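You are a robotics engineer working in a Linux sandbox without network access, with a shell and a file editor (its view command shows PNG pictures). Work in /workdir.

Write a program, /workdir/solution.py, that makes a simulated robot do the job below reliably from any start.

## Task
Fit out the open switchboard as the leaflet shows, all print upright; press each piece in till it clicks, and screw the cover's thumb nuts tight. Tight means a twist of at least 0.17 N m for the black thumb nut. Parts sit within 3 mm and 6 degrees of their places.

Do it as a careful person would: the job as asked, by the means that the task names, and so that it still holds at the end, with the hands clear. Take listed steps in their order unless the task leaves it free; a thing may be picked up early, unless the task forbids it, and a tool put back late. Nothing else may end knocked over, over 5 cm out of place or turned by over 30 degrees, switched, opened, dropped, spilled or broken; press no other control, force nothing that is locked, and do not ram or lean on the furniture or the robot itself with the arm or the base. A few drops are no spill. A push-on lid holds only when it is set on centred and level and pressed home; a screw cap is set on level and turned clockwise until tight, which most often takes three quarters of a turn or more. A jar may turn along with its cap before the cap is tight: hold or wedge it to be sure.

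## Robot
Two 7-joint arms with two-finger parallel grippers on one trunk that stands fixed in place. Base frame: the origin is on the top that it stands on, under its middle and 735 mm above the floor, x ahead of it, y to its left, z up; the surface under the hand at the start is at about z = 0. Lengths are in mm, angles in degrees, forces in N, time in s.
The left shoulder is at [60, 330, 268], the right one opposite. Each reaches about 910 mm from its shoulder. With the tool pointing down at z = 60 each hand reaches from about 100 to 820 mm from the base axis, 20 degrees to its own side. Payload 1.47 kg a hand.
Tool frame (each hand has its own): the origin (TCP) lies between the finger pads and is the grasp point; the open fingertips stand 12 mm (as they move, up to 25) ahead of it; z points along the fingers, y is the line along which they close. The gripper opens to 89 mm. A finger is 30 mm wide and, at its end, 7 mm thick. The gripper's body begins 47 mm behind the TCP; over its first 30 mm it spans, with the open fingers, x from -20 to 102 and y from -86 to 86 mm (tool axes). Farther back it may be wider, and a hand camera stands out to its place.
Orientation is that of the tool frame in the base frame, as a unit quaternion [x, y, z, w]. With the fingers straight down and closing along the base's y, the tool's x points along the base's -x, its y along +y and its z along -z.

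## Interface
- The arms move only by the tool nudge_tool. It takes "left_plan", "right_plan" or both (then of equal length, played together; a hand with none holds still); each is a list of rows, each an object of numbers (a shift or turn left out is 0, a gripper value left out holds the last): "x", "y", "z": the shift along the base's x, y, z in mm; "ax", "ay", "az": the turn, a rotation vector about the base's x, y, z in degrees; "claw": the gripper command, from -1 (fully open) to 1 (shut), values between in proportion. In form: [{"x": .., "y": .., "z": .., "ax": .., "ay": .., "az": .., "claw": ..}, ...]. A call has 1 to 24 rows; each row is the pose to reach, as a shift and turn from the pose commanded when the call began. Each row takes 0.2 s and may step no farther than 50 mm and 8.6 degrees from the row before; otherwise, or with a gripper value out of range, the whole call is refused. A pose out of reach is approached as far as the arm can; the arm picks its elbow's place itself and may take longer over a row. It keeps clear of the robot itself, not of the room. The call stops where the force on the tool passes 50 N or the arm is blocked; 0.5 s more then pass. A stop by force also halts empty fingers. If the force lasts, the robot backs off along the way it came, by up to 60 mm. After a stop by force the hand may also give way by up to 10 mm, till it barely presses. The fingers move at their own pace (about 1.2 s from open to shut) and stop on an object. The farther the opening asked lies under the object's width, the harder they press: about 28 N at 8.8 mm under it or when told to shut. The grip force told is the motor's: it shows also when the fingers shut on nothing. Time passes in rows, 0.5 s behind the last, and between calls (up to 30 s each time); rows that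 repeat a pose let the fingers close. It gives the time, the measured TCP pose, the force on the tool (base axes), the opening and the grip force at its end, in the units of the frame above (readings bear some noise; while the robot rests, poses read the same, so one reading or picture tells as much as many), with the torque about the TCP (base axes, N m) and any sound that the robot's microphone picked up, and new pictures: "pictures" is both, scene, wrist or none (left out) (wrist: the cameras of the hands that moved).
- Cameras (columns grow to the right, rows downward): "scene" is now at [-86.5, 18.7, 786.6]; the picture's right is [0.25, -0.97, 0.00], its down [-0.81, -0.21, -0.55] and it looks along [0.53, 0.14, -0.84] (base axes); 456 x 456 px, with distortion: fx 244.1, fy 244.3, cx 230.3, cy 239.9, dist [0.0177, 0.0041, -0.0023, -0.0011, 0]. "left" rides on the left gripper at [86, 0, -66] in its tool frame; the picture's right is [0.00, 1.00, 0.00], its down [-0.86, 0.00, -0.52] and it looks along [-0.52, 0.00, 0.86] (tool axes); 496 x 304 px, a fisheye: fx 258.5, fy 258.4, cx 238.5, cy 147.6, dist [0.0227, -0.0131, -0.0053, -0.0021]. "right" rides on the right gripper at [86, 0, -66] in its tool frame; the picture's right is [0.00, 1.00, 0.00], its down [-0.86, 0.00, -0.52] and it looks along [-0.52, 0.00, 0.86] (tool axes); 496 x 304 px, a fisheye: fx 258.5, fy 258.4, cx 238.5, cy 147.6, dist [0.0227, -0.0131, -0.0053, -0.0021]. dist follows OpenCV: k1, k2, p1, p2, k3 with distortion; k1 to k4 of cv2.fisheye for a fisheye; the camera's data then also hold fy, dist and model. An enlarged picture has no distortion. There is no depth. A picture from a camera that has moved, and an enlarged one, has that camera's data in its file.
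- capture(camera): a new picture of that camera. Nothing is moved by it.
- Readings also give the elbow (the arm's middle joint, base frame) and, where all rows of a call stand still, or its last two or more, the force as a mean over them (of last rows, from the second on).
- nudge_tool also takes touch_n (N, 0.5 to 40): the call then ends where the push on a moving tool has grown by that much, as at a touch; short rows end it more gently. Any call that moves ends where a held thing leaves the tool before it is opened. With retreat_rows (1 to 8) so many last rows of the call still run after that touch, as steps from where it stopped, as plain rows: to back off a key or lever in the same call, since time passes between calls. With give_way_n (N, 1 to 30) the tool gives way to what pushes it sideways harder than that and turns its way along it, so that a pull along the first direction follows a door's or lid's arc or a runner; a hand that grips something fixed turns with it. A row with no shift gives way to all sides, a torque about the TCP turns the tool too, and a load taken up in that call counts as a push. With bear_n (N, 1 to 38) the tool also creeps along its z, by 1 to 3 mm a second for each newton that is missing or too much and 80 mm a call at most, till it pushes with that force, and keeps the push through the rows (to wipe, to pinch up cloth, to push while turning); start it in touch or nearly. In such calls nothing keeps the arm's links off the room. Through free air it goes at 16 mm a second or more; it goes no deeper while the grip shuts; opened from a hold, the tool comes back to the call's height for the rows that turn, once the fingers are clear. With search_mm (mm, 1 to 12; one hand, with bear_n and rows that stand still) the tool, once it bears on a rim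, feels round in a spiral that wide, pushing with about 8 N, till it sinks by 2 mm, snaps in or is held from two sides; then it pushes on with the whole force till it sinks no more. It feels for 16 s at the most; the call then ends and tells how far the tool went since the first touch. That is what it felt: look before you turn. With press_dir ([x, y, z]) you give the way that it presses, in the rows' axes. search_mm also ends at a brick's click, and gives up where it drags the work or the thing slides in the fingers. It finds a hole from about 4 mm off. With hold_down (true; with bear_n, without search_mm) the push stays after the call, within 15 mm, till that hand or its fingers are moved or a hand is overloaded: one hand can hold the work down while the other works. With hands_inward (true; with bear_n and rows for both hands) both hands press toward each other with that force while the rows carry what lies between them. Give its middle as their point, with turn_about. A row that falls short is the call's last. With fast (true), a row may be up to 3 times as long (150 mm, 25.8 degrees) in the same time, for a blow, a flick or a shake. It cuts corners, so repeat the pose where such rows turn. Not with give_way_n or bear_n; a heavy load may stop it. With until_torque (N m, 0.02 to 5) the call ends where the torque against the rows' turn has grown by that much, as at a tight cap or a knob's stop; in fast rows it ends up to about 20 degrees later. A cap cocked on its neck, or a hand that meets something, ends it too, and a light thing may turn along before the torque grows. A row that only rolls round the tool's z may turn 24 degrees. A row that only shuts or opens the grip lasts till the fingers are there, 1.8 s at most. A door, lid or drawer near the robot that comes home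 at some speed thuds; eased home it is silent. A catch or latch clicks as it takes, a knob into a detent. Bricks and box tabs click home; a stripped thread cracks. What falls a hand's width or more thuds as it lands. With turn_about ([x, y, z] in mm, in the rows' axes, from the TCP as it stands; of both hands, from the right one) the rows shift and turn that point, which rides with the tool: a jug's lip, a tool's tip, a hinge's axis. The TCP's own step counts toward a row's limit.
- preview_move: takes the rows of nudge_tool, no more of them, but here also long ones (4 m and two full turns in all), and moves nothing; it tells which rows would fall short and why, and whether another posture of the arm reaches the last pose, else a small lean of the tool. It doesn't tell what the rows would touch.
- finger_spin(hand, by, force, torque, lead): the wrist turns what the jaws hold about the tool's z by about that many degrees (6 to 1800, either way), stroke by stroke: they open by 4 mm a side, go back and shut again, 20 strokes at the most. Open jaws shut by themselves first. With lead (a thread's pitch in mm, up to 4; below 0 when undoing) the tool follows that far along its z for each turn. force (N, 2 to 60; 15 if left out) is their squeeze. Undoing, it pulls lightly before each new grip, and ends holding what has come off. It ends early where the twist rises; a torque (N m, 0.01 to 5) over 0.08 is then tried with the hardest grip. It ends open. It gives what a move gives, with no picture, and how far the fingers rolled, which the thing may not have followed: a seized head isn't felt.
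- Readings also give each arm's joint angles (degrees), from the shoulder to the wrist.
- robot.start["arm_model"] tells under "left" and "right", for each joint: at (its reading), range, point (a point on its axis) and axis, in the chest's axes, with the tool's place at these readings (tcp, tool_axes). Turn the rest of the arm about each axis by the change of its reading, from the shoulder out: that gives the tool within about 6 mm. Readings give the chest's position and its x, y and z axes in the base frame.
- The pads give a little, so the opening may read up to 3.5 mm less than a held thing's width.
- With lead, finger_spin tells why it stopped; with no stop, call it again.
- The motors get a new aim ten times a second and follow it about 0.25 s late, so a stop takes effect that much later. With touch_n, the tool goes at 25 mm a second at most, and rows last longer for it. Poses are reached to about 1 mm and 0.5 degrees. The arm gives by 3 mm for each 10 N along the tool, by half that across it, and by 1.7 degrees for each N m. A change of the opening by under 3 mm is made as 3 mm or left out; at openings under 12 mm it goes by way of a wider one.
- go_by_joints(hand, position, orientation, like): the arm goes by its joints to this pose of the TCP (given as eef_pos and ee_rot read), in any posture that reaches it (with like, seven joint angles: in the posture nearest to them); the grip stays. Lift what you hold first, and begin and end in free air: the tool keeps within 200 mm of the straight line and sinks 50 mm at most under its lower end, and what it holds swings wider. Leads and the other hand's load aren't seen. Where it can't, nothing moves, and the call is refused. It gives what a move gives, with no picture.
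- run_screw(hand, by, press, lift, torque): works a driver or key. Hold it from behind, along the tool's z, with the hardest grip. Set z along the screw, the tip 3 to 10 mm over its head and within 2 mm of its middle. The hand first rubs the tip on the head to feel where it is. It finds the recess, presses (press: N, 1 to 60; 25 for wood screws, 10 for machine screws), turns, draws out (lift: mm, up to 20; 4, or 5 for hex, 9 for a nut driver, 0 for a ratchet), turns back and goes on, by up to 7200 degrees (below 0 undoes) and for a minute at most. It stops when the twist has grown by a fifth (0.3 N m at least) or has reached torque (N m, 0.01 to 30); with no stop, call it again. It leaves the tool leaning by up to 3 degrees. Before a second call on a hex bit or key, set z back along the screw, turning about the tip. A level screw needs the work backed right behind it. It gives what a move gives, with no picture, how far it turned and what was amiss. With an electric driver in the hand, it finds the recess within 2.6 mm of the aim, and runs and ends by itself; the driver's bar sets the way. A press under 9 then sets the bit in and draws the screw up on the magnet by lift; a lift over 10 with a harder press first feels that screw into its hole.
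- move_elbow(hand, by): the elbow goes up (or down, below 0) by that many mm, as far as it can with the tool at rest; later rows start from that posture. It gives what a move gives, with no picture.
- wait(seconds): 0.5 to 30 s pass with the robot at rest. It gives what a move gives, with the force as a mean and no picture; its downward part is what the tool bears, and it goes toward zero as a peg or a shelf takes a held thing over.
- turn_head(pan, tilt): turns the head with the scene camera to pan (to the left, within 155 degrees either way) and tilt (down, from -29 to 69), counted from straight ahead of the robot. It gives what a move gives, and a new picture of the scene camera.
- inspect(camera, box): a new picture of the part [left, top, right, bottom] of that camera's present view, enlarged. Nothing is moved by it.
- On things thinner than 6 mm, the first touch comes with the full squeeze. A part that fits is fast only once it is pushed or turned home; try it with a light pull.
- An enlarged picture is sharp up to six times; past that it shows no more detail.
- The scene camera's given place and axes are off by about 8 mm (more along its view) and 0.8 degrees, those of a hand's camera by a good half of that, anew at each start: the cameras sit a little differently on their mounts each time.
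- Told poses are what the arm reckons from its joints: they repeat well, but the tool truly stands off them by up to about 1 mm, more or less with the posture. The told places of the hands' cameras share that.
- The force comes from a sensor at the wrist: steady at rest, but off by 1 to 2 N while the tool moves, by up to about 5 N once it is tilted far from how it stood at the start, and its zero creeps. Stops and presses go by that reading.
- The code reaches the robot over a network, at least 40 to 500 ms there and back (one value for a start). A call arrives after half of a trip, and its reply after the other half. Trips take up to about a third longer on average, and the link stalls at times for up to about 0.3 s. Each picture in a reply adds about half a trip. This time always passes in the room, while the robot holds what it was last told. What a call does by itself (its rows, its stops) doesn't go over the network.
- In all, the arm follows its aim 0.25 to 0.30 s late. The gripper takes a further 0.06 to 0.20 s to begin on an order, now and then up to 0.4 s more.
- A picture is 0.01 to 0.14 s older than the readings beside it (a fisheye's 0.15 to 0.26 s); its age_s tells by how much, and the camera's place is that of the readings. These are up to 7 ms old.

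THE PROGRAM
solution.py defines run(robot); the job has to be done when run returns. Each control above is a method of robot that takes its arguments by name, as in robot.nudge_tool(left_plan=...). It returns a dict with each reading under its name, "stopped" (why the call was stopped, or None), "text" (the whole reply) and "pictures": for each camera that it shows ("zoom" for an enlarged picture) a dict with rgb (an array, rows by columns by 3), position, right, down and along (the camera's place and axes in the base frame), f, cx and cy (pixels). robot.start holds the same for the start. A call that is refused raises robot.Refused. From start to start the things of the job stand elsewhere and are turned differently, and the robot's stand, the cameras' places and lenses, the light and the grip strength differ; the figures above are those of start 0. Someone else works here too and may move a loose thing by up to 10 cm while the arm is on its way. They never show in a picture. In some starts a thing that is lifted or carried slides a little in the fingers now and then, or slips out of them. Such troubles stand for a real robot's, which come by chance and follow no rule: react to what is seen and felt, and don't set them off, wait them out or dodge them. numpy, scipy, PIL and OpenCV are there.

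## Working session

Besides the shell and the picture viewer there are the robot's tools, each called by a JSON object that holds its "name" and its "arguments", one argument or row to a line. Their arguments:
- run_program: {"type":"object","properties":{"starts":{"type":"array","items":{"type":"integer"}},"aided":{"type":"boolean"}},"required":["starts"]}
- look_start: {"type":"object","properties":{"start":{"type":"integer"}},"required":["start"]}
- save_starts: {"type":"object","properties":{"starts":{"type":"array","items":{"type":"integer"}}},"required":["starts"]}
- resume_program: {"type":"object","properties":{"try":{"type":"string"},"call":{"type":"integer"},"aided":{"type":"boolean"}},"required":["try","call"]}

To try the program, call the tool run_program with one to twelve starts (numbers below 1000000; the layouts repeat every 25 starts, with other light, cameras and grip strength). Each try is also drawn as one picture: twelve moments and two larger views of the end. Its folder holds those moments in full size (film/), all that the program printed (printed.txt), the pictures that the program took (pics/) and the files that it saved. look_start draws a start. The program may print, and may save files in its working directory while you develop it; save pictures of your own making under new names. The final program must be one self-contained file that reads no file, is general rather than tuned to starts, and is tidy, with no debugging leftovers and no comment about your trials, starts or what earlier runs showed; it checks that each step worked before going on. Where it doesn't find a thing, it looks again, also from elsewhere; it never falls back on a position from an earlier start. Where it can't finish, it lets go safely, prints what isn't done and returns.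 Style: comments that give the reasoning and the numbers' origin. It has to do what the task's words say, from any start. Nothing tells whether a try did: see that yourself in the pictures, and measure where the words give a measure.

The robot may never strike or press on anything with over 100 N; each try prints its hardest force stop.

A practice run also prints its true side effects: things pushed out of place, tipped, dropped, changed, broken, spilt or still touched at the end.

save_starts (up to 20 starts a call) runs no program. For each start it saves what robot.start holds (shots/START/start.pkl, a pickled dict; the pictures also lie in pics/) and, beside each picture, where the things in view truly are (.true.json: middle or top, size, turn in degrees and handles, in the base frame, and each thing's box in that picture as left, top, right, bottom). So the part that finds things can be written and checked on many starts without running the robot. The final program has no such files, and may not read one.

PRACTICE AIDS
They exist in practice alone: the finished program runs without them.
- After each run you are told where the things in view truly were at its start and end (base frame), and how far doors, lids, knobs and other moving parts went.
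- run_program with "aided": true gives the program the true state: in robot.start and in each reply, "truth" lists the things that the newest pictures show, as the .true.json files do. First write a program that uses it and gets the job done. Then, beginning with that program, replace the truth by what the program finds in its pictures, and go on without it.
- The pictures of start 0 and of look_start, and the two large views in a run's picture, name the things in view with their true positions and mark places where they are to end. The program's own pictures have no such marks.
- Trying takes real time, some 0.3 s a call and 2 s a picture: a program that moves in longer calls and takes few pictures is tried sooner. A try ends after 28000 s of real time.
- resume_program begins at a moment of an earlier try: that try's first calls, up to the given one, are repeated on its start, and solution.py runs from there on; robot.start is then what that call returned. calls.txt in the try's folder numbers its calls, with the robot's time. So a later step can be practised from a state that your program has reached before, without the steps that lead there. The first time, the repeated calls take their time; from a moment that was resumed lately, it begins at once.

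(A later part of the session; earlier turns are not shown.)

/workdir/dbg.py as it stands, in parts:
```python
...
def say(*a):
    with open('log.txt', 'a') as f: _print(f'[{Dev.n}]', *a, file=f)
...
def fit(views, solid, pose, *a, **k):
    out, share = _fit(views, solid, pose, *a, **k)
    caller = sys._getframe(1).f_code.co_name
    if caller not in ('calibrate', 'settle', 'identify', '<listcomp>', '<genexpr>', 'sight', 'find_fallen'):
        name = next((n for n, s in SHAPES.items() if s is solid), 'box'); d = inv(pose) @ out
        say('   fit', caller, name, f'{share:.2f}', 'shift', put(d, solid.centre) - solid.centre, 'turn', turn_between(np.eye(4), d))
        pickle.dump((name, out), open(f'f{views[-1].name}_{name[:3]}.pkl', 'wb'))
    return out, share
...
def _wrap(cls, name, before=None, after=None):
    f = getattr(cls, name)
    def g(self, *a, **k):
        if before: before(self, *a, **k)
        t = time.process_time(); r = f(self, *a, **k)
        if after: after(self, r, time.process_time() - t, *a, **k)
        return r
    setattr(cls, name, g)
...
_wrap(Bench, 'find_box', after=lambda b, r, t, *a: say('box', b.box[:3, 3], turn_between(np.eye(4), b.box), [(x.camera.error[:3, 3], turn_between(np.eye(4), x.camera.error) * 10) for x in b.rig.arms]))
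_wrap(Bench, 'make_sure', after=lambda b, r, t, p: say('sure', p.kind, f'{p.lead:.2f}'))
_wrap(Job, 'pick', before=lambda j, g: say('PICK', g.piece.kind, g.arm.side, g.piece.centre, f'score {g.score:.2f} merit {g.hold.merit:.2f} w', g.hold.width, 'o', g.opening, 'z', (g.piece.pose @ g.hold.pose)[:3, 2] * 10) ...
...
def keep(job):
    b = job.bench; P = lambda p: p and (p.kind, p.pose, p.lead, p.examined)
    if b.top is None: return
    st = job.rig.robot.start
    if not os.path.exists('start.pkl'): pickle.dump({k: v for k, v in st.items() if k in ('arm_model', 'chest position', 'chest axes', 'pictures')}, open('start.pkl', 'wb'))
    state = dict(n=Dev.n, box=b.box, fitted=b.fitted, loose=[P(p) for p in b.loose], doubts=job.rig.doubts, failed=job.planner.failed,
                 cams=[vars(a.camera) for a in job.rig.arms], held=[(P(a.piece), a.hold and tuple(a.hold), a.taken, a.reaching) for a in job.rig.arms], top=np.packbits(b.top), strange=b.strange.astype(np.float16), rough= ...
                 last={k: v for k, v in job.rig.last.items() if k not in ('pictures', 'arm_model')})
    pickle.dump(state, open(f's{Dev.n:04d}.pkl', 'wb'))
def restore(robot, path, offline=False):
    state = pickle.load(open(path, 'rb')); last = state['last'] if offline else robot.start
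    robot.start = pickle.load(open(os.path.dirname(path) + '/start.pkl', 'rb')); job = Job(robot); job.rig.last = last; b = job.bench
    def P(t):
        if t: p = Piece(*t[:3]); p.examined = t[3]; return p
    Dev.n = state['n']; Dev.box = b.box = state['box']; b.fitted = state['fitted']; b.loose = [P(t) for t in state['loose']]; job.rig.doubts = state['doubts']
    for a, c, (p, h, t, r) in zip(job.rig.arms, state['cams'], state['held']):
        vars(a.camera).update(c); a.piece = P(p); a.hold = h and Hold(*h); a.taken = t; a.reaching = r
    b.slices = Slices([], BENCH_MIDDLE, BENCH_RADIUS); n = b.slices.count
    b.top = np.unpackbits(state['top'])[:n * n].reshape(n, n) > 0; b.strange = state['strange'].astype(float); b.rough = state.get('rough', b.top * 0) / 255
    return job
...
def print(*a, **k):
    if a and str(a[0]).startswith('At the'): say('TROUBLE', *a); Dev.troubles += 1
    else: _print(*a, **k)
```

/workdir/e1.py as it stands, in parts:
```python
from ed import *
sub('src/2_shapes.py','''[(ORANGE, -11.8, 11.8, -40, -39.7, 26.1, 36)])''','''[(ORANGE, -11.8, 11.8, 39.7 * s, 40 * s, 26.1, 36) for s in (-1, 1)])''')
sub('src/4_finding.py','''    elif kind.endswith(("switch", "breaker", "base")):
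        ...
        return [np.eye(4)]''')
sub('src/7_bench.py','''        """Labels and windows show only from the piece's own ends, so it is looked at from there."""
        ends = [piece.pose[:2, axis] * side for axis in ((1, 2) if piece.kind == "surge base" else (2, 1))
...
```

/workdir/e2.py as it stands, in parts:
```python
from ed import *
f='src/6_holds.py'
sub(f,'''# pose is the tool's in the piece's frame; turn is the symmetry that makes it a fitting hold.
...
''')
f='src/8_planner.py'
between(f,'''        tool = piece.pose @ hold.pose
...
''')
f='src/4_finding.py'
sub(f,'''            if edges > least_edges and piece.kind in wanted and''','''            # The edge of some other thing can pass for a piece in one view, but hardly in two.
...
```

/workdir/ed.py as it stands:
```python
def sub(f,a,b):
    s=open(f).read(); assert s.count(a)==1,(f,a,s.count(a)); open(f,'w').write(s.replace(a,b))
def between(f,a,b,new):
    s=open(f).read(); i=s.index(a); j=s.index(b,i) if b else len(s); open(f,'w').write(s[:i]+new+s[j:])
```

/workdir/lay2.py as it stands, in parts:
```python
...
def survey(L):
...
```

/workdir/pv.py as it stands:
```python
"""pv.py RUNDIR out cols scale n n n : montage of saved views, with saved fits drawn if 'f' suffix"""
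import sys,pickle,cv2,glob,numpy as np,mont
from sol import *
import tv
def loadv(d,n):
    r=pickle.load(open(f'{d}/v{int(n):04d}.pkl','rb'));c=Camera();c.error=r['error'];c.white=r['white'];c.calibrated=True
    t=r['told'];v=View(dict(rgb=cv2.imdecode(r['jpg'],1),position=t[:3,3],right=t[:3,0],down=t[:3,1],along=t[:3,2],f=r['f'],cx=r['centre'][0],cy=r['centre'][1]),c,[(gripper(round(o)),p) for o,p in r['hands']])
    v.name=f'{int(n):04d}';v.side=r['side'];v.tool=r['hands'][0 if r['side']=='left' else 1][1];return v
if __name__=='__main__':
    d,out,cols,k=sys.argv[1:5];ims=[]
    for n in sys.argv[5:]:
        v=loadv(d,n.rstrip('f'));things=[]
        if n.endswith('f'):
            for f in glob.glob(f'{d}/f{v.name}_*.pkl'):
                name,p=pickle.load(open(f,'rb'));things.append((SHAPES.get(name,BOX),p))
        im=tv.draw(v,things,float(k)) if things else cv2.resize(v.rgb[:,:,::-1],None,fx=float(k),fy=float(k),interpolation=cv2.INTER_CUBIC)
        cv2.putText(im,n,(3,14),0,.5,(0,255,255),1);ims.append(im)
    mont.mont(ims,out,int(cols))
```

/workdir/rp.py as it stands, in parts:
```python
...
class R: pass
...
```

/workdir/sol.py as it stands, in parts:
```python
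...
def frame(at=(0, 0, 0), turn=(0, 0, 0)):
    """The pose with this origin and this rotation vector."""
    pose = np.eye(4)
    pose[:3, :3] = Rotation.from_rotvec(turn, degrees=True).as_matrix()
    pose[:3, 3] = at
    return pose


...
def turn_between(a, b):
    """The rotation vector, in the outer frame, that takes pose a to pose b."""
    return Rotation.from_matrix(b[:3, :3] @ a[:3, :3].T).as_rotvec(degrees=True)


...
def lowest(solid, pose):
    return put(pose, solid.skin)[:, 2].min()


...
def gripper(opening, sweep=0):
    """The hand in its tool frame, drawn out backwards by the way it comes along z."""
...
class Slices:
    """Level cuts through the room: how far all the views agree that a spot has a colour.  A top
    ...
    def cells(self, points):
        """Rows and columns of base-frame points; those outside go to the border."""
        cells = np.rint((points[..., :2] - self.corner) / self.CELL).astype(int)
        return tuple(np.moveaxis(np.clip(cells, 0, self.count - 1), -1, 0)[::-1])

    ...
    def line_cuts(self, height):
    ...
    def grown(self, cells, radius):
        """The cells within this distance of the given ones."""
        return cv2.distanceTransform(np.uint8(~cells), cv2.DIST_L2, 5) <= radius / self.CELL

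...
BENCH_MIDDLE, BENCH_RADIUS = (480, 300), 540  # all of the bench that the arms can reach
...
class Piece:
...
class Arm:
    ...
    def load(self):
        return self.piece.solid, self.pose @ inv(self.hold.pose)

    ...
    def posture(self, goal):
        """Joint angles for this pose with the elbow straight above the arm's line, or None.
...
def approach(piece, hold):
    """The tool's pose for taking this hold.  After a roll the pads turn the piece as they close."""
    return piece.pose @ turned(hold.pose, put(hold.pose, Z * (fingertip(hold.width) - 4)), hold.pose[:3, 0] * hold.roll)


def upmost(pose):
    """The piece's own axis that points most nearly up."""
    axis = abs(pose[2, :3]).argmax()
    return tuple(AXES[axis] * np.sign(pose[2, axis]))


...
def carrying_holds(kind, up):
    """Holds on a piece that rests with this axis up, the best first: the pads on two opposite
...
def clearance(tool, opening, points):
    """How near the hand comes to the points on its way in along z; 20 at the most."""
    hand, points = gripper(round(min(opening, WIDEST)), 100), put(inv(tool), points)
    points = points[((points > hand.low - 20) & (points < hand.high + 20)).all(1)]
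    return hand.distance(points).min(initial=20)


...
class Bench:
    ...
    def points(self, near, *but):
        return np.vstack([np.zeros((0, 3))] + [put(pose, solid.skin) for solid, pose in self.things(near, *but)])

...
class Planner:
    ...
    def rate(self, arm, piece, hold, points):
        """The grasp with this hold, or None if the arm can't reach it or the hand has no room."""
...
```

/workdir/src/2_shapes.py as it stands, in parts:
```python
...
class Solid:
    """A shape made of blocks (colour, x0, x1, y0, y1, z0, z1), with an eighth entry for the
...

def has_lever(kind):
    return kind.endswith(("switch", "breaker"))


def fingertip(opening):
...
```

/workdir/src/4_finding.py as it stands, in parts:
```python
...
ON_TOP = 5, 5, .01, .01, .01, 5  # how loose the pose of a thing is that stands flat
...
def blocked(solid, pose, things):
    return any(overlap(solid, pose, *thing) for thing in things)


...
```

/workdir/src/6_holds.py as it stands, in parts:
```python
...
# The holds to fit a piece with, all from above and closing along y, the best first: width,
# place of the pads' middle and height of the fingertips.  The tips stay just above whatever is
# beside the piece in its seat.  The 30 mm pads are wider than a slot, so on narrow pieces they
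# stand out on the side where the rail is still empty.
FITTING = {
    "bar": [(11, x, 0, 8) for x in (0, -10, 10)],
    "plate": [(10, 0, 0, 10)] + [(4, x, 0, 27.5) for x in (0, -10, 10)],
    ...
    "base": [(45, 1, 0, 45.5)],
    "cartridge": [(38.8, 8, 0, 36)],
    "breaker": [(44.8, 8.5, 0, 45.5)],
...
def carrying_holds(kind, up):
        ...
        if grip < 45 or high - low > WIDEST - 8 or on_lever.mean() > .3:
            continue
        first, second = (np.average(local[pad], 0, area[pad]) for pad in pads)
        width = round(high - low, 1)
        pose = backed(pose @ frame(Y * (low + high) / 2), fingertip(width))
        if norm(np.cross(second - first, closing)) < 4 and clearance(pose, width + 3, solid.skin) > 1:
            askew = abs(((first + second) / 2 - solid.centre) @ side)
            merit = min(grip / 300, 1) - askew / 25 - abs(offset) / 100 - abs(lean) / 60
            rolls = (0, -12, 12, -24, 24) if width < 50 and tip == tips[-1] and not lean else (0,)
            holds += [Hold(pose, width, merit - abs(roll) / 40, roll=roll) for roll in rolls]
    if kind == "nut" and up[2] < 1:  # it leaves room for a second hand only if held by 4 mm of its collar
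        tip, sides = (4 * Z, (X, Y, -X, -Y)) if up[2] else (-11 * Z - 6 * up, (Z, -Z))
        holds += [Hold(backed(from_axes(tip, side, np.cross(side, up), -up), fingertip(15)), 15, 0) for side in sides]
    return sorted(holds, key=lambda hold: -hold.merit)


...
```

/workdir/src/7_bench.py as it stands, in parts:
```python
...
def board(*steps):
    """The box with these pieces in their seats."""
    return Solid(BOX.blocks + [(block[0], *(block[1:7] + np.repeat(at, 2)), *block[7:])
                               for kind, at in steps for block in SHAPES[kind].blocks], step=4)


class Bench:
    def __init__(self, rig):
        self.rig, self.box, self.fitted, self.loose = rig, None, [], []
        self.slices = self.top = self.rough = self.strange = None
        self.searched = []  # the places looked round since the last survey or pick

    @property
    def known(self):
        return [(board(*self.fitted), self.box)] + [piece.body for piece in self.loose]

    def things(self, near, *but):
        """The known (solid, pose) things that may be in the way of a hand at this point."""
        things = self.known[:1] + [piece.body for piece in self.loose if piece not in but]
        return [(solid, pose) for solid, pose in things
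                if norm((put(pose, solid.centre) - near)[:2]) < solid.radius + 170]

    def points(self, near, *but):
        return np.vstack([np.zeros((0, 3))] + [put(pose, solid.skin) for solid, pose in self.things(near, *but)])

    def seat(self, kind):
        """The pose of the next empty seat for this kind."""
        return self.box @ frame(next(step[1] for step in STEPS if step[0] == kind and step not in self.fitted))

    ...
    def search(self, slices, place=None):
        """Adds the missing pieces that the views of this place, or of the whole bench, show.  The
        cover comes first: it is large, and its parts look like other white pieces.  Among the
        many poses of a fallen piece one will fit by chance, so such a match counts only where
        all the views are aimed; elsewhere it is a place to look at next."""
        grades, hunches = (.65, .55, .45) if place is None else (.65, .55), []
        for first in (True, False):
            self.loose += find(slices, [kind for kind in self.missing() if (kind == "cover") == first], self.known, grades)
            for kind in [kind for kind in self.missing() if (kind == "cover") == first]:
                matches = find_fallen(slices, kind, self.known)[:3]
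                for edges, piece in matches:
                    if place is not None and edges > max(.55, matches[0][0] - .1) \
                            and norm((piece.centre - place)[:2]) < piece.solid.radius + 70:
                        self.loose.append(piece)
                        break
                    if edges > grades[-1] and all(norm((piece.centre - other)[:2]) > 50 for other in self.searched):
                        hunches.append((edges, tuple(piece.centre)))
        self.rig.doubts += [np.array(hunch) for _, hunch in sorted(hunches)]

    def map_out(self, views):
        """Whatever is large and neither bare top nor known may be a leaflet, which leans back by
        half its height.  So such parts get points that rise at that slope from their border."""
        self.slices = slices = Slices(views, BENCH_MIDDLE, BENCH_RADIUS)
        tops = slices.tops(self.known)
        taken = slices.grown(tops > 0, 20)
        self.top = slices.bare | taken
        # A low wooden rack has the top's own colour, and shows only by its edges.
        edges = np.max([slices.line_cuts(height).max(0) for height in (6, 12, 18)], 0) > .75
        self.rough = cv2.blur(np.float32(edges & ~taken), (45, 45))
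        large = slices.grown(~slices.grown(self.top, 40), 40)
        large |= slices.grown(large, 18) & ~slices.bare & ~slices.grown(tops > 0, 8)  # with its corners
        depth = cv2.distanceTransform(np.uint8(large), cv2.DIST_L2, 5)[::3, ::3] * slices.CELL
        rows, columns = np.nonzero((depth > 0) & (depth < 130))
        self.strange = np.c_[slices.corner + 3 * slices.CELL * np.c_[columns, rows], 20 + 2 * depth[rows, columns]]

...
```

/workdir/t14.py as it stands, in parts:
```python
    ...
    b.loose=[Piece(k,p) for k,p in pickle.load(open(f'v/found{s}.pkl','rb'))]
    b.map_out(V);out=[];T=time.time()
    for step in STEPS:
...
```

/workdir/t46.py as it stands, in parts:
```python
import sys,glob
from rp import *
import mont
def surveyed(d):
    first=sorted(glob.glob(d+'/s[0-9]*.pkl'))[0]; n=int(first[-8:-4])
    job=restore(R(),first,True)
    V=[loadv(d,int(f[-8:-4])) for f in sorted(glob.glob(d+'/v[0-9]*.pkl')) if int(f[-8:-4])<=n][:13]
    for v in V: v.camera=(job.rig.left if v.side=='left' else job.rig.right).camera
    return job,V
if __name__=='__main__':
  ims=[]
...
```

```bash
cd /workdir; python3 - <<'E'
from ed import *
sub('src/2_shapes.py','''    step=5)


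def has_lever''','''    step=5)
# The wooden rack that the entry plate came in: a thin strip with two posts at each end.
RACK = Solid([(WOOD, -46.5, 46.5, -11.3, 11.3, 0, 1)]
             + [(WOOD, 33.5 * s, 46.5 * s, 2.7 * t, 11.3 * t, 1, 13) for s in (-1, 1) for t in (-1, 1)], step=2)


def has_lever''')
open('src/4_finding.py','a').write('''

def find_rack(slices, known):
    """The rack as a (solid, pose) in a list, which is empty if none is seen.  It has the top's own
    colour and shows only by its edges, whose pattern hardly fixes it along its length."""
    edges = (slices.line_cuts(12).max(0) > .75) & ~slices.grown(~slices.bare, 8)
    hits = slices.search(RACK, Z, 0, (cv2.blur(np.float32(edges), (45, 45)) > .06) & ~slices.grown(~slices.bare, 6))
    starts = (pose @ frame(X * along) for _, pose in hits for along in (0, -10, 10, -20, 20))
    fits = (fit(slices.views, RACK, pose, known, ON_TOP, reaches=(6, 4, 2.5, 1.5))
            for pose in starts if not blocked(RACK, pose, known))
    pose, share = max(fits, key=lambda match: match[1], default=(None, 0))
    return [(RACK, pose)] * int(share > .5)
''')
sub('src/7_bench.py','''        self.rig, self.box, self.fitted, self.loose = rig, None, [], []
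        self.slices = self.top = self.rough = self.strange = None
''','''        self.rig, self.box, self.fitted, self.loose, self.rack = rig, None, [], [], []
        self.slices = self.top = self.strange = None
''')
sub('src/7_bench.py','''    @property
    def known(self):
        return [(board(*self.fitted), self.box)] + [piece.body for piece in self.loose]
''','''    @property
    def fixtures(self):
        return [(board(*self.fitted), self.box)] + self.rack

    @property
    def known(self):
        return self.fixtures + [piece.body for piece in self.loose]
''')
sub('src/7_bench.py','things = self.known[:1] + [','things = self.fixtures + [')
between('src/7_bench.py','''        tops = slices.tops(self.known)
''','''        large = slices.grown(~slices.grown(self.top, 40), 40)
''','''        self.rack = self.rack or find_rack(slices, self.known)
        tops = slices.tops(self.known)
        self.top = slices.bare | slices.grown(tops > 0, 20)
''')
sub('src/8_planner.py','''        merit = np.minimum(room[rows, columns], 70) - 300 * bench.rough[rows, columns] \\
            - norm(spots - (370, 80, 0), axis=1) / 5
''','''        merit = np.minimum(room[rows, columns], 70) - norm(spots - (370, 80, 0), axis=1) / 5
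''')
sub('src/6_holds.py','rolls = (0, -12, 12, -24, 24) if','rolls = (0, -5, 5, -12, 12, -24, 24) if')
sub('src/6_holds.py','''"bar": [(11, x, 0, 8) for''','''"bar": [(11, x, 0, 10) for''')
sub('src/6_holds.py','''[(38.8, 8, 0, 36)]''','''[(38.8, 8, 0, 38)]''')
sub('src/6_holds.py','''The tips stay just above whatever is
# beside the piece in its seat.  The 30 mm pads are wider than a slot, so on narrow pieces they
# stand out on the side where the rail is still empty.''','''The tips stay 4 mm above whatever
# is beside the piece in its seat, as a handover's grip may be 2 mm too deep.  The 30 mm pads are
# wider than a slot, so on narrow pieces they stand out on the side where the rail is still empty.''')
sub('dbg.py',"rough=np.uint8(b.rough*255)","rack=[p for _, p in b.rack]")
sub('dbg.py',"b.rough = state.get('rough', b.top * 0) / 255","b.rack = [(RACK, p) for p in state.get('rack', [])]")
sub('dbg.py',"_wrap(Bench, 'make_sure'","_wrap(Bench, 'map_out', after=lambda b, r, t, *a: say(f'rack {t:.0f}s', [p[:3, 3] for _, p in b.rack]))\n_wrap(Bench, 'make_sure'")
E
cat ed.py; sed -n '/def map_out/,/def make_sure/p' src/7_bench.py; ./build.sh; cat lay2.py; ls v/found*.pkl | wc -l
```

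```text
def sub(f,a,b):
    s=open(f).read(); assert s.count(a)==1,(f,a,s.count(a)); open(f,'w').write(s.replace(a,b))
def between(f,a,b,new):
    s=open(f).read(); i=s.index(a); j=s.index(b,i) if b else len(s); open(f,'w').write(s[:i]+new+s[j:])
    def map_out(self, views):
        """Whatever is large and neither bare top nor known may be a leaflet, which leans back by
        half its height.  So such parts get points that rise at that slope from their border."""
        self.slices = slices = Slices(views, BENCH_MIDDLE, BENCH_RADIUS)
        self.rack = self.rack or find_rack(slices, self.known)
        tops = slices.tops(self.known)
        self.top = slices.bare | slices.grown(tops > 0, 20)
        large = slices.grown(~slices.grown(self.top, 40), 40)
        large |= slices.grown(large, 18) & ~slices.bare & ~slices.grown(tops > 0, 8)  # with its corners
        depth = cv2.distanceTransform(np.uint8(large), cv2.DIST_L2, 5)[::3, ::3] * slices.CELL
        rows, columns = np.nonzero((depth > 0) & (depth < 130))
        self.strange = np.c_[slices.corner + 3 * slices.CELL * np.c_[columns, rows], 20 + 2 * depth[rows, columns]]

    def make_sure(self, piece):
from tv import *
from pv import loadv
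class R: pass
def rundir(L): return f'runs/012_start{L}' if L<12 else 'runs/011_start19' if L==19 else f'runs/025_start{L+25}'
def survey(L):
    rb=R(); d=rundir(L)
    rb.start=pickle.load(open(f'shots/{L}/start.pkl','rb'))
    job=Job(rb); b=job.bench
    if '025' in d:
        st=pickle.load(open(sorted(glob.glob(d+'/s0*.pkl'))[0],'rb')); b.box=st['box']
        V=[loadv(d,int(f[-8:-4])) for f in sorted(glob.glob(d+'/v0*.pkl'))][:12]
        for v in V:
            c=st['cams'][0 if v.side=='left' else 1]; v.camera.error=c['error']; v.camera.white=c['white']
        b.loose=[Piece(*t[:3]) for t in st['loose']]
    else: V,c,b.box=loadcal(d)
    return job,V
def false(L,b): return [(p.kind,p.centre.round()) for p in b.loose if p.kind not in('nut','blank') and not isTrue(L,p.kind,p.pose)]
25
```

```bash
cd /workdir; sed -i "s/b.map_out(V);out=\[\]/b.map_out(V);out=[f'rack {[p[:2,3].round() for _,p in b.rack]}']/" t14.py; export OMP_NUM_THREADS=1 OPENBLAS_NUM_THREADS=1; (timeout 560 python3 t14.py 19 15 22 0 1 2 3 4 5 6 7 8 9 > o1.txt 2>&1 &) ; timeout 560 python3 t14.py 10 11 12 13 14 16 17 18 20 21 23 24 > o2.txt 2>&1; sleep 15; cat o1.txt o2.txt | sed 's/array//g' | cut -c1-420
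```

```text
== 19 25s rack [([749., 334.])]; blue bar r s0.8 1s; MOVE entry plate l s-0.9 [777. 307.]->[528. 173.] 2s; main switch r s0.4 2s; MOVE green breaker r s2.0 [304. 219.]->[336.  48.] 1s; MOVE nut l s1.0 [821. 389.]->[372.  84.] 5s; MOVE blank l s2.0 [623. 265.]->[384.  84.] 2s
== 15 17s rack [([750., 331.])]; MOVE blue bar l s1.6 [604. 214.]->[372. -37.] 2s; MOVE green bar l s1.6 [673. 302.]->[372. -37.] 2s; MOVE entry plate l s1.6 [777. 375.]->[372. -48.] 3s; MOVE green breaker l s1.5 [304. 362.]->[348.  48.] 0s; MOVE blank l s0.7 [479. 179.]->[384.  84.] 4s
== 22 19s rack []; MOVE blue bar l s1.3 [760. 300.]->[360.  83.] 2s; MOVE green bar r s1.6 [205. 323.]->[353.  65.] 6s; MOVE surge base r s2.0 [227. 207.]->[360.  48.] 1s; MOVE cartridge l s2.0 [649. 261.]->[335.  48.] 4s; MOVE green breaker r s1.9 [317. 303.]->[360.  48.] 0s; MOVE blue breaker l s1.5 [430. 195.]->[372.  84.] 1s
== 0 19s rack [([750., 331.])]; green bar r s0.3 1s; MOVE cartridge l s1.0 [654. 145.]->[323.  48.] 3s; MOVE green breaker r s2.0 [292. 224.]->[348.  48.] 0s; MOVE blue breaker l s1.6 [379. 240.]->[372.  84.] 0s; MOVE yellow breaker r s1.9 [312. 314.]->[372.  84.] 1s; MOVE nut l s1.0 [820. 368.]->[372.  84.] 4s; MOVE blank l s1.2 [714. 389.]->[384.  84.] 4s
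== 1 11s rack [([749., 330.])]; MOVE blue bar l s1.3 [698. 231.]->[504.  83.] 2s; MOVE green breaker r s2.0 [261. 227.]->[348.  48.] 0s; MOVE blank l s2.0 [644. 286.]->[384.  84.] 5s; MOVE blank l s1.4 [95. 52.]->[360.  84.] 0s
== 2 11s rack [([751., 332.])]; MOVE blue bar l s1.6 [625. 242.]->[365.  67.] 8s; MOVE green breaker r s2.0 [256. 223.]->[372.  60.] 0s; MOVE yellow breaker r s2.0 [260. 302.]->[372.  84.] 0s; MOVE blank l s2.0 [627. 154.]->[384.  84.] 0s
== 3 18s rack [([749., 334.])]; MOVE blue bar l s1.3 [634. 294.]->[317. 149.] 9s; blue bar r s0.8 2s; MOVE green bar l s1.1 [545. 244.]->[324. -13.] 3s; MOVE green breaker r s2.0 [267. 226.]->[348.  60.] 0s; MOVE blue breaker l s1.9 [427. 194.]->[372.  84.] 0s; MOVE blank l s2.0 [658. 215.]->[384.  84.] 1s
== 4 12s rack [([751., 332.])]; MOVE blue bar l s1.4 [615. 151.]->[312. -85.] 2s; MOVE green bar l s1.6 [671. 252.]->[312. -85.] 2s; MOVE blank l s0.3 [839. 380.]->[372.  84.] 4s
== 5 25s rack [([750., 333.])]; MOVE green bar l s1.3 [644. 342.]->[ 288. -109.] 2s; MOVE cartridge l s2.0 [665. 279.]->[347.  36.] 5s; MOVE green breaker r s2.0 [280. 218.]->[372.  36.] 0s; MOVE yellow breaker r s2.0 [308. 259.]->[372.  84.] 0s; MOVE nut l s1.0 [335. 352.]->[372.  84.] 4s; MOVE blank l s1.6 [709. 434.]->[384.  84.] 5s
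== 6 15s rack [([750., 331.])]; MOVE green bar l s1.3 [565. 222.]->[348.  71.] 4s; cartridge r s0.6 1s; MOVE green breaker r s2.0 [263. 251.]->[336.  60.] 0s; MOVE yellow breaker r s1.7 [306. 335.]->[372.  84.] 0s; blank r s1.6 4s; MOVE blank l s1.4 [629. 547.]->[384.  84.] 4s
== 7 18s rack [([751., 332.])]; MOVE blue bar l s1.4 [686. 225.]->[372.  83.] 3s; MOVE green bar l s1.3 [595. 147.]->[372.  83.] 3s; cartridge r s0.3 1s; MOVE blank l s2.0 [614. 248.]->[384.  84.] 4s
== 8 11s rack [([749., 332.])]; MOVE green bar l s1.6 [636. 178.]->[528. 155.] 3s; MOVE green breaker r s2.0 [257. 245.]->[372.  36.] 0s; MOVE yellow breaker r s2.0 [298. 297.]->[372.  36.] 1s; MOVE yellow breaker l s1.5 [382. 244.]->[396.  60.] 0s; MOVE blank l s2.0 [601. 283.]->[384.  84.] 3s
== 9 11s rack [([750., 331.])]; MOVE green bar l s1.6 [622. 266.]->[420. -13.] 3s; MOVE entry plate l s1.4 [828. 358.]->[420. -24.] 3s; MOVE yellow breaker l s2.0 [330. 295.]->[372.  84.] 0s; MOVE blank l s2.0 [554. 206.]->[384.  84.] 1s
== 10 33s rack []; MOVE green bar l s1.6 [655. 279.]->[396. -25.] 3s; MOVE entry plate l s1.1 [792. 289.]->[252. 144.] 4s; MOVE cartridge l s2.0 [571. 192.]->[299.  72.] 2s; MOVE green breaker r s2.0 [284. 228.]->[348.  60.] 1s; MOVE yellow breaker r s2.0 [301. 296.]->[372.  84.] 1s; MOVE nut l s1.1 [320. 394.]->[372.  84.] 3s; blank r s2.0 3s; MOVE blank l s2.0 [751. 426.]->[384.  84.] 4s
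== 11 16s rack [([750., 330.])]; MOVE blue bar l s0.2 [491. 182.]->[312. -61.] 3s; MOVE green bar l s1.6 [565. 154.]->[312. -61.] 4s; cartridge r s0.6 1s; MOVE green breaker r s2.0 [284. 199.]->[348.  48.] 0s; MOVE blank l s1.1 [614. 542.]->[364.  76.] 3s
== 12 15s rack [([751., 332.])]; MOVE blue bar l s0.9 [637. 125.]->[300. -97.] 2s; main switch r s0.7 1s; MOVE blank l s0.7 [417. 444.]->[384.  84.] 6s
== 13 7s rack [([751., 331.])]; MOVE green bar l s0.9 [360. 389.]->[307. 149.] 2s; MOVE green breaker r s2.0 [267. 238.]->[348.  48.] 0s; MOVE yellow breaker r s1.9 [314. 291.]->[372.  84.] 0s; MOVE blank l s2.0 [593. 238.]->[384.  84.] 1s
== 14 12s rack [([749., 332.])]; MOVE blue bar l s1.6 [599. 158.]->[252.  71.] 2s; MOVE green bar l s1.6 [658. 272.]->[252.  71.] 2s; MOVE nut l s1.1 [781. 311.]->[360.  96.] 5s
== 16 14s rack [([751., 331.])]; MOVE blue bar l s1.6 [635. 250.]->[288.  23.] 2s; green bar r s0.8 1s; main switch r s0.7 1s; MOVE green breaker r s2.0 [290. 189.]->[348.  48.] 0s; MOVE blue breaker l s2.0 [435. 165.]->[372.  84.] 1s; MOVE nut l s1.1 [329. 386.]->[372.  84.] 2s; MOVE blank l s0.9 [850. 473.]->[372.  72.] 4s
== 17 26s rack []; MOVE blue bar l s1.3 [656. 278.]->[240.  59.] 21s; cartridge r s0.6 1s; MOVE green breaker r s2.0 [229. 264.]->[324.  24.] 0s; MOVE yellow breaker r s2.0 [303. 283.]->[372.  84.] 0s; MOVE blank l s2.0 [605. 198.]->[384.  84.] 0s
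== 18 19s rack [([750., 331.])]; MOVE green bar l s1.6 [663. 305.]->[264.  23.] 10s; MOVE green breaker l s2.0 [488. 159.]->[336.  12.] 0s; MOVE blank l s1.6 [709. 367.]->[384.  84.] 5s
== 20 14s rack [([750., 332.])]; STRAY ['entry plate'] for blue bar; MOVE entry plate for blue bar l s0.7 [441. 364.]->[348.  24.] 4s; MOVE blue bar l s1.6 [585. 227.]->[461. 151.] 3s; MOVE green bar l s0.6 [697. 230.]->[461. 151.] 3s; MOVE blank l s2.0 [622. 164.]->[384.  84.] 0s
== 21 16s rack [([749., 331.])]; MOVE blue bar l s1.6 [486. 167.]->[312. 119.] 6s; blue bar r s0.7 2s; MOVE green bar l s1.6 [561. 211.]->[312. 119.] 3s; green bar r s0.7 2s; MOVE entry plate l s1.6 [777. 305.]->[312. 108.] 3s; MOVE yellow breaker r s2.0 [251. 306.]->[372.  84.] 0s
== 23 57s rack [([751., 332.])]; green bar r s0.4 2s; DRAG entry plate [-17.29  16.65   0.  ] 44s; MOVE entry plate l s0.5 [624. 456.]->[516. 132.] 4s; MOVE green breaker l s1.6 [390. 240.]->[336.  48.] 0s; MOVE yellow breaker r s2.0 [301. 220.]->[372.  84.] 0s; MOVE blank l s1.7 [649. 180.]->[384.  84.] 3s
== 24 16s rack [([751., 332.])]; MOVE entry plate l s0.7 [848. 350.]->[300. 120.] 4s; MOVE surge base r s1.9 [224. 193.]->[360.  60.] 1s; cartridge r s0.3 1s; MOVE green breaker r s2.0 [289. 221.]->[348.  60.] 0s; MOVE blank l s1.6 [369. 426.]->[384.  84.] 4s
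```

```bash
cd /workdir; cat > t49.py <<'E'
from lay2 import *
for L in map(int,sys.argv[1:]):
    job,V=survey(L); b=job.bench
    b.loose=[Piece(k,p) for k,p in pickle.load(open(f'v/found{L}.pkl','rb'))]
    s=Slices(V,BENCH_MIDDLE,BENCH_RADIUS)
    edges=(s.line_cuts(12).max(0)>.75)&~s.grown(~s.bare,8); rough=cv2.blur(np.float32(edges),(45,45)); rc=s.cells(np.array([750,332.]))
    hits=s.search(RACK,Z,0,(rough>.06)&~s.grown(~s.bare,6))
    near=[(round(float(sc),2),p[:2,3].round(),turn_between(np.eye(4),p)[2].round(),blocked(RACK,p,b.known)) for sc,p in hits if norm(p[:2,3]-(750,332))<40]
    print(L,len(hits),'rough',rough[rc],s.grown(~s.bare,6)[rc],near,fit(V,RACK,frame((750,332,0),Z*45),b.known,ON_TOP,reaches=(6,4,2.5,1.5))[1])
E
python3 t49.py 22 10 17 19 0 | sed 's/np.float[0-9]*//g; s/array//g'
```

```text
22 77 rough 0.2291358 False [(0.43, ([753., 332.]), (-127.0), False), (0.41, ([753., 330.]), (52.0), False), (0.31, ([769., 352.]), (-122.0), False), (0.3, ([751., 363.]), (-60.0), False)] 0.6238986380903673
10 67 rough 0.2291358 False [(0.34, ([781., 315.]), (-106.0), False), (0.32, ([749., 337.]), (-137.0), False), (0.3, ([780., 333.]), (-39.0), False), (0.3, ([745., 335.]), (47.0), False)] 0.6147953471267434
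17 69 rough 0.18567902 False [(0.32, ([739., 358.]), (52.0), False), (0.31, ([749., 333.]), (-143.0), False)] 0.6448040113715976
19 53 rough 0.30666667 False [(0.43, ([753., 325.]), (72.0), False), (0.41, ([749., 332.]), (-132.0), False), (0.36, ([747., 300.]), (62.0), False), (0.34, ([765., 357.]), (-106.0), False), (0.28, ([741., 346.]), (21.0), False)] 0.6393571457233547
0 40 rough 0.19012345 False [(0.35, ([775., 351.]), (31.0), True), (0.3, ([749., 333.]), (-143.0), False), (0.29, ([749., 331.]), (47.0), False)] 0.6657263509595447
```

```bash
cd /workdir; python3 - <<'E'
from ed import *
sub('src/4_finding.py','''whose pattern hardly fixes it along its length."""''','''which fix its place and turn only roughly at first."""''')
sub('src/4_finding.py','''    starts = (pose @ frame(X * along) for _, pose in hits for along in (0, -10, 10, -20, 20))
''','''    starts = (pose @ frame(X * along, Z * yaw) for _, pose in hits for along in (0, -12, 12) for yaw in (0, -7, 7))
''')
sub('src/7_bench.py','''        self.rack = self.rack or find_rack(slices, self.known)
''','')
sub('src/7_bench.py','''        self.rig.doubts += [np.array(hunch) for _, hunch in sorted(hunches)]
''','''        self.rig.doubts += [np.array(hunch) for _, hunch in sorted(hunches)]
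        self.rack = self.rack or find_rack(slices, self.known)
''')
sub('dbg.py',"_wrap(Bench, 'map_out', after=lambda b, r, t, *a: say(f'rack {t:.0f}s',","_wrap(Bench, 'map_out', after=lambda b, r, t, *a: say(f'rack',")
E
./build.sh; cat > t49.py <<'E'
from lay2 import *
import t46
for L in sys.argv[1:]:
    if L.isdigit():
        job,V=survey(int(L)); job.bench.loose=[Piece(k,p) for k,p in pickle.load(open(f'v/found{L}.pkl','rb'))]
    else: job,V=t46.surveyed(L)
    s=Slices(V,BENCH_MIDDLE,BENCH_RADIUS); s.bare; t=time.time()
    r=find_rack(s,job.bench.known); print(L[-11:],[p[:2,3].round().tolist() for _,p in r],f'{time.time()-t:.0f}s',end=' | ',flush=True)
E
export OMP_NUM_THREADS=1 OPENBLAS_NUM_THREADS=1; (timeout 560 python3 t49.py $(seq 0 24) > o1.txt 2>&1 &) ; timeout 560 python3 t49.py runs/032* runs/031* runs/030* runs/029* runs/028* > o2.txt 2>&1; cat o1.txt; echo; cat o2.txt
```

```text
0 [[750.0, 331.0]] 10s | 1 [[749.0, 330.0]] 13s | 2 [[751.0, 332.0]] 18s | 3 [[749.0, 334.0]] 11s | 4 [[751.0, 332.0]] 15s | 5 [[750.0, 333.0]] 21s | 6 [[750.0, 331.0]] 19s | 7 [[751.0, 332.0]] 14s | 8 [[749.0, 332.0]] 13s | 9 [[750.0, 331.0]] 21s | 10 [] 16s | 11 [[750.0, 330.0]] 17s | 12 [[751.0, 332.0]] 24s | 13 [[751.0, 331.0]] 7s | 14 [[749.0, 332.0]] 15s | 15 [[750.0, 331.0]] 22s | 16 [[751.0, 331.0]] 12s | 17 [[749.0, 333.0]] 20s | 18 [[750.0, 331.0]] 18s | 
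032_start85 [[751.0, 330.0]] 11s | 032_start90 [[751.0, 334.0]] 15s | 032_start94 [[751.0, 332.0]] 11s | 032_start99 [[749.0, 333.0]] 17s | 031_start57 [[749.0, 333.0]] 13s | 031_start60 [[751.0, 332.0]] 14s | 031_start66 [[750.0, 333.0]] 11s | 031_start74 [[749.0, 333.0]] 17s | 030_start16 [[750.0, 334.0]] 9s | 030_start17 [[750.0, 332.0]] 15s | 030_start19 [[749.0, 334.0]] 16s | 030_start24 [[749.0, 331.0]] 22s | 029_start18 [[749.0, 334.0]] 17s | 029_start21 [[750.0, 333.0]] 23s | 029_start22 [[750.0, 333.0]] 11s | 029_start24 [[749.0, 331.0]] 23s | 028_start14 [[751.0, 332.0]] 22s | 028_start15 [[751.0, 331.0]] 18s | 028_start16 [[751.0, 334.0]] 9s | 028_start17 [[750.0, 332.0]] 18s | 
```

```bash
cd /workdir; cat > t50.py <<'E'
from rp import *
job=restore(R(),'runs/032_start94/s0183.pkl',True); b=job.bench; pl=job.planner; pl.failed=[]
b.rack=[(RACK,frame((751,332,0),Z*45))]
p=next(p for p in b.loose if p.kind=='entry plate'); pts=b.points(p.centre,p)
H=carrying_holds(p.kind,upmost(p.pose)); print(len(H),collections.Counter((h.width,h.roll) for h in H))
for arm in job.rig.arms:
  for h in H:
    g=pl.rate(arm,p,h,pts)
    if g:
        t=approach(p,h); print(arm.side,f'{g.score:.2f} merit {h.merit:.2f} w {h.width} o {g.opening} roll {h.roll}',t[:3,3],t[:3,2]*10,f'room {clearance(t,g.opening,pts):.1f} strange {clearance(t,g.opening,b.strange):.1f} low {lowest(gripper(round(h.width)),t):.1f}',arm.posture(t))
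print(job.rig.robot.start['arm_model']['left']['range'])
E
python3 t50.py
```

```text
132 Counter({(np.float64(34.3), 0): 28, (np.float64(80.0), 0): 20, (np.float64(34.3), -5): 14, (np.float64(34.3), 5): 14, (np.float64(34.3), -12): 14, (np.float64(34.3), 12): 14, (np.float64(34.3), -24): 14, (np.float64(34.3), 24): 14})
left -0.87 merit -0.15 w 34.3 o 41.3 roll 5 [775.4 297.3  27.5] [  0.8  -0.2 -10. ] room 1.4 strange -0.1 low 0.9 [   2.3   61.     0.    57.8    1.3   56.3 -103.6]
left -0.89 merit -0.17 w 34.3 o 41.3 roll -5 [775.4 297.3  27.5] [  0.8  -0.2 -10. ] room 1.4 strange -0.1 low 0.9 [ 2.3 61.   0.  57.9  1.3 56.3 76.4]
left -0.93 merit -0.57 w 34.3 o 41.3 roll 5 [773.3 289.6  27.5] [  0.8  -0.2 -10. ] room 5.1 strange -1.7 low 0.9 [   3.    60.5    0.    58.8    1.3   55.8 -103. ]
left -0.93 merit -0.57 w 34.3 o 41.3 roll -5 [773.3 289.6  27.5] [  0.8  -0.2 -10. ] room 5.1 strange -1.7 low 0.9 [ 3.  60.4  0.  58.9  1.3 55.8 77.1]
left -1.14 merit -0.89 w 34.3 o 48.3 roll 5 [771.2 281.9  27.5] [  0.8  -0.2 -10. ] room 3.7 strange -5.5 low 0.9 [   3.6   60.     0.    59.7    1.2   55.4 -102.3]
left -1.18 merit -0.92 w 34.3 o 48.3 roll -5 [771.2 281.9  27.5] [  0.8  -0.2 -10. ] room 3.7 strange -5.5 low 0.9 [ 3.6 59.9  0.  59.8  1.2 55.4 77.7]
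[[-175.0, 175.0], [-116.0, 118.0], [-175.0, 175.0], [-3.0, 181.0], [-175.0, 175.0], [-95.0, 178.0], [-175.0, 175.0]]
```

```bash
cd /workdir; sed -n '415,424p' runs/029_start21/calls.txt | cut -c1-160; cat > solution.py <<'E'
import numpy as np
from scipy.spatial.transform import Rotation as Ro
def yaw(r): 
    m=Ro.from_quat(r['left_ee_rot']).as_matrix(); return np.degrees(np.arctan2(m[1,0],m[0,0]))
def mz(robot,n=5):
    R=[robot.wait(seconds=.5) for _ in range(n)]; v=[r['left_moment'][2] for r in R]; return np.mean(v),np.std(v),R[-1]
def run(robot):
    r=robot.finger_spin(hand='left',by=1080,force=20,torque=.26,lead=.25); print(r['text'][-700:])
    r=robot.capture(camera='left'); print([t for t in r.get('truth',[]) if 'nut' in str(t)])
    m0,sd,r=mz(robot,12); print('zero',m0,sd)
    print([robot.nudge_tool(left_plan=[{'z':0}]*10)['left_moment'][2] for _ in range(5)])
    r=robot.nudge_tool(left_plan=[{'claw':1}]); y0=yaw(r); print('shut',mz(robot)[:2])
    for k in range(40):
        r=robot.nudge_tool(left_plan=[{'az':-1 if k<8 else -3}]*2); h=r.get('heard')
        m,sd,r2=mz(robot,4); print(f"{(y0-yaw(r2))%360:.1f} now {r['left_moment'][2]-m0:.2f} mean {m-m0:.3f} sd {sd:.2f}",h or '',r['stopped'] or '')
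        if h: break
E
```

```text
415 830.6 s nudge_tool
416 832.2 s nudge_tool
417 893.1 s finger_spin
418 894.0 s nudge_tool
419 957.0 s finger_spin
420 957.8 s nudge_tool
421 993.0 s finger_spin
422 993.9 s nudge_tool
423 994.9 s nudge_tool
424 997.9 s go_by_joints
```

{"name": "resume_program", "arguments": {
  "try": "029_start21",
  "call": 420,
  "aided": true
}}

```text
start 21: the program ran to its end; ended at 1250 s after 225 calls; force stops 0; side effects: db nut1 is still touched; picture: runs/033_start21/film.png
truly, at the start (base frame, mm): grey front cover middle [785.0, 515.0, 11.0], turned 136.0 degrees; cable entry plate middle [778.0, 307.0, 20.0], turned -76.0 degrees; red main switch middle [242.0, 149.0, 18.0], turned 135.0 degrees; black leakage switch middle [357.0, 35.0, 38.0], turned 44.0 degrees; surge protector base middle [171.0, 210.0, 18.0], turned 145.0 degrees; orange surge cartridge middle [410.0, -38.0, 7.0], turned -176.0 degrees; orange surge cartridge middle [260.0, 23.0, 7.0], turned 156.0 degrees; green circuit breaker middle [455.0, 62.0, 38.0], turned 41.0 degrees; green circuit breaker middle [316.0, 199.0, 38.0], turned 46.0 degrees; blue circuit breaker middle [491.0, 82.0, 38.0], turned 45.0 degrees; yellow circuit breaker middle [387.0, 132.0, 38.0], turned 50.0 degrees; blue circuit breaker middle [414.0, 159.0, 38.0], turned 45.0 degrees; yellow circuit breaker middle [252.0, 306.0, 38.0], turned 48.0 degrees; blue neutral bar middle [488.0, 168.0, 5.0], turned -33.0 degrees; green earth bar middle [563.0, 211.0, 5.0], turned 151.0 degrees; black thumb nut middle [664.0, 348.0, 9.0], turned -113.0 degrees
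truly, at the end (base frame, mm): grey front cover middle [509.0, 367.0, 64.0], turned 45.0 degrees; red main switch middle [432.0, 291.0, 45.0], turned 45.0 degrees; black leakage switch middle [458.0, 316.0, 45.0], turned 45.0 degrees; orange surge cartridge middle [477.0, 336.0, 56.0], turned -135.0 degrees; orange surge cartridge middle [489.0, 348.0, 56.0], turned 45.0 degrees; white blanking piece middle [346.0, -94.0, 9.0], turned 68.0 degrees; black thumb nut middle [374.0, 296.0, 65.0], turned 83.0 degrees; white blanking piece middle [547.0, 117.0, 9.0], turned 131.0 degrees; leaflet middle [346.0, 606.0, 133.0], turned 57.0 degrees; red hand knob middle [60.0, -187.0, 130.0], turned 45.0 degrees; brass seal collar middle [60.0, -187.0, 112.0], turned 45.0 degrees; scrap tray middle [166.0, -46.0, 15.0], turned 45.0 degrees; filter housing middle [60.0, -187.0, 69.0], turned 45.0 degrees
04, -0.02]
left_opening: 36.5
left_grasp_force: 0.1
left_joint angles: [34.4, -17.8, -30.3, 158.2, -14.7, 38.3, -92.0]
left_elbow: [37.0, 378.2, 560.9]
right_eef_pos: [355.1, -329.8, 354.2]
right_ee_rot: [0.95, 0.31, 0.027, 0.009]
right_ft_force: [0.3, 0.2, -0.1]
right_mean force: [0.29, 0.22, -0.12]
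right_moment: [-0.02, 0.05, 0.0]
right_opening: 26.9
right_grasp_force: 0.0
right_joint angles: [0.8, -38.1, -0.5, 130.1, -0.4, 84.8, -35.6]
right_elbow: [-80.0, -333.1, 530.8]
chest position: [0.2, -0.0, 268.1]
chest axes: [[1.0, 0.0, 0.0], [0.0, 1.0, 0.0], [0.0, 0.0, 1.0]]
head pan, tilt: [16.4, 54.4]
fingers rolled: 298.0
strokes: 4
stopped: the twist at the wrist rose to the torque asked for
[{'name': 'black thumb nut', 'centre': [664.0, 348.0, 9.0], 'size': [25.0, 25.0, 17.0], 'yaw': -113.0, 'tilt': 0, 'foot_top_z': [0.0, 17.0]}]
zero -0.019166666666666665 0.002763853991962833
[-0.02, -0.01, -0.02, -0.01, -0.01]
shut (np.float64(-0.05800000000000001), np.float64(0.062417946137308944))
0.6 now 0.21 mean 0.049 sd 0.05  
1.6 now 0.16 mean 0.049 sd 0.04  
2.4 now 0.35 mean 0.202 sd 0.05  
3.6 now 0.42 mean 0.184 sd 0.07  
4.4 now 0.25 mean 0.137 sd 0.10  
5.6 now 0.33 mean 0.199 sd 0.04  
6.5 now 0.43 mean 0.139 sd 0.02  
7.5 now 0.47 mean 0.214 sd 0.10  
10.6 now 0.42 mean 0.202 sd 0.04  
13.4 now 0.44 mean 0.152 sd 0.07  
16.6 now 0.28 mean 0.109 sd 0.08  
19.5 now 0.26 mean 0.099 sd 0.01  
22.6 now 0.34 mean 0.224 sd 0.06  
25.7 now 0.33 mean 0.089 sd 0.10  
28.8 now 0.23 mean 0.124 sd 0.06  
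31.7 now 0.16 mean 0.072 sd 0.06  
34.8 now 0.22 mean 0.067 sd 0.03  
37.8 now 0.20 mean 0.037 sd 0.05  
41.0 now 0.06 mean -0.061 sd 0.02  
43.8 now 0.11 mean -0.036 sd 0.07  
47.0 now -0.02 mean -0.106 sd 0.04  
50.0 now -0.02 mean -0.078 sd 0.05  
52.5 now 0.28 mean 0.147 sd 0.11  
55.6 now 0.48 mean 0.204 sd 0.09  
58.2 now 0.49 mean 0.192 sd 0.12  
61.6 now 0.45 mean 0.264 sd 0.06  
64.3 now 0.33 mean 0.242 sd 0.09  
67.6 now 0.17 mean 0.219 sd 0.10  
70.5 now 0.35 mean 0.187 sd 0.10  
73.7 now 0.24 mean 0.034 sd 0.04  
76.7 now 0.14 mean 0.097 sd 0.08  
79.7 now 0.21 mean 0.017 sd 0.12  
82.8 now 0.17 mean -0.068 sd 0.07  
86.0 now 0.15 mean 0.012 sd 0.04  
88.8 now 0.11 mean -0.043 sd 0.12  
92.1 now -0.01 mean 0.002 sd 0.07  
95.1 now -0.07 mean -0.111 sd 0.07  
97.7 now -0.05 mean -0.126 sd 0.04  
100.7 now 0.37 mean 0.212 sd 0.07  
103.4 now 0.53 mean 0.269 sd 0.06
```

```bash
cd /workdir; cat > solution.py <<'E'
def run(robot):
    r=robot.finger_spin(hand='left',by=1080,force=20,torque=.26,lead=.25)
    print(r['fingers rolled'],r['strokes'],r['stopped'],r.get('heard'))
E
```

```text
(no output)
```

{"name": "resume_program", "arguments": {
  "try": "029_start21",
  "call": 420
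}}

```text
start 21: the program ran to its end; ended at 996 s after 1 calls; force stops 0; side effects: none; picture: runs/034_start21/film.png
truly, at the start (base frame, mm): grey front cover middle [785.0, 515.0, 11.0], turned 136.0 degrees; cable entry plate middle [778.0, 307.0, 20.0], turned -76.0 degrees; red main switch middle [242.0, 149.0, 18.0], turned 135.0 degrees; black leakage switch middle [357.0, 35.0, 38.0], turned 44.0 degrees; surge protector base middle [171.0, 210.0, 18.0], turned 145.0 degrees; orange surge cartridge middle [410.0, -38.0, 7.0], turned -176.0 degrees; orange surge cartridge middle [260.0, 23.0, 7.0], turned 156.0 degrees; green circuit breaker middle [455.0, 62.0, 38.0], turned 41.0 degrees; green circuit breaker middle [316.0, 199.0, 38.0], turned 46.0 degrees; blue circuit breaker middle [491.0, 82.0, 38.0], turned 45.0 degrees; yellow circuit breaker middle [387.0, 132.0, 38.0], turned 50.0 degrees; blue circuit breaker middle [414.0, 159.0, 38.0], turned 45.0 degrees; yellow circuit breaker middle [252.0, 306.0, 38.0], turned 48.0 degrees; blue neutral bar middle [488.0, 168.0, 5.0], turned -33.0 degrees; green earth bar middle [563.0, 211.0, 5.0], turned 151.0 degrees; black thumb nut middle [664.0, 348.0, 9.0], turned -113.0 degrees
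truly, at the end (base frame, mm): grey front cover middle [509.0, 367.0, 64.0], turned 45.0 degrees; cable entry plate middle [444.0, 432.0, 35.0], turned 45.0 degrees; red main switch middle [432.0, 291.0, 45.0], turned 45.0 degrees; black leakage switch middle [458.0, 316.0, 45.0], turned 45.0 degrees; surge protector base middle [483.0, 342.0, 35.0], turned 45.0 degrees; orange surge cartridge middle [477.0, 336.0, 56.0], turned -135.0 degrees; orange surge cartridge middle [489.0, 348.0, 56.0], turned 45.0 degrees; green circuit breaker middle [503.0, 361.0, 45.0], turned 45.0 degrees; green circuit breaker middle [515.0, 374.0, 45.0], turned 45.0 degrees; blue circuit breaker middle [554.0, 413.0, 45.0], turned 45.0 degrees; yellow circuit breaker middle [541.0, 400.0, 45.0], turned 44.0 degrees; blue circuit breaker middle [528.0, 387.0, 45.0], turned 44.0 degrees; yellow circuit breaker middle [567.0, 426.0, 45.0], turned 45.0 degrees; white blanking piece middle [346.0, -94.0, 9.0], turned 68.0 degrees; black thumb nut middle [374.0, 296.0, 65.0], turned 93.0 degrees; white blanking piece middle [547.0, 117.0, 9.0], turned 131.0 degrees
298.0 4 the twist at the wrist rose to the torque asked for None
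```

```bash
cd /workdir; sed -i 's/torque=.26/torque=.12/' solution.py
```

```text
(no output)
```

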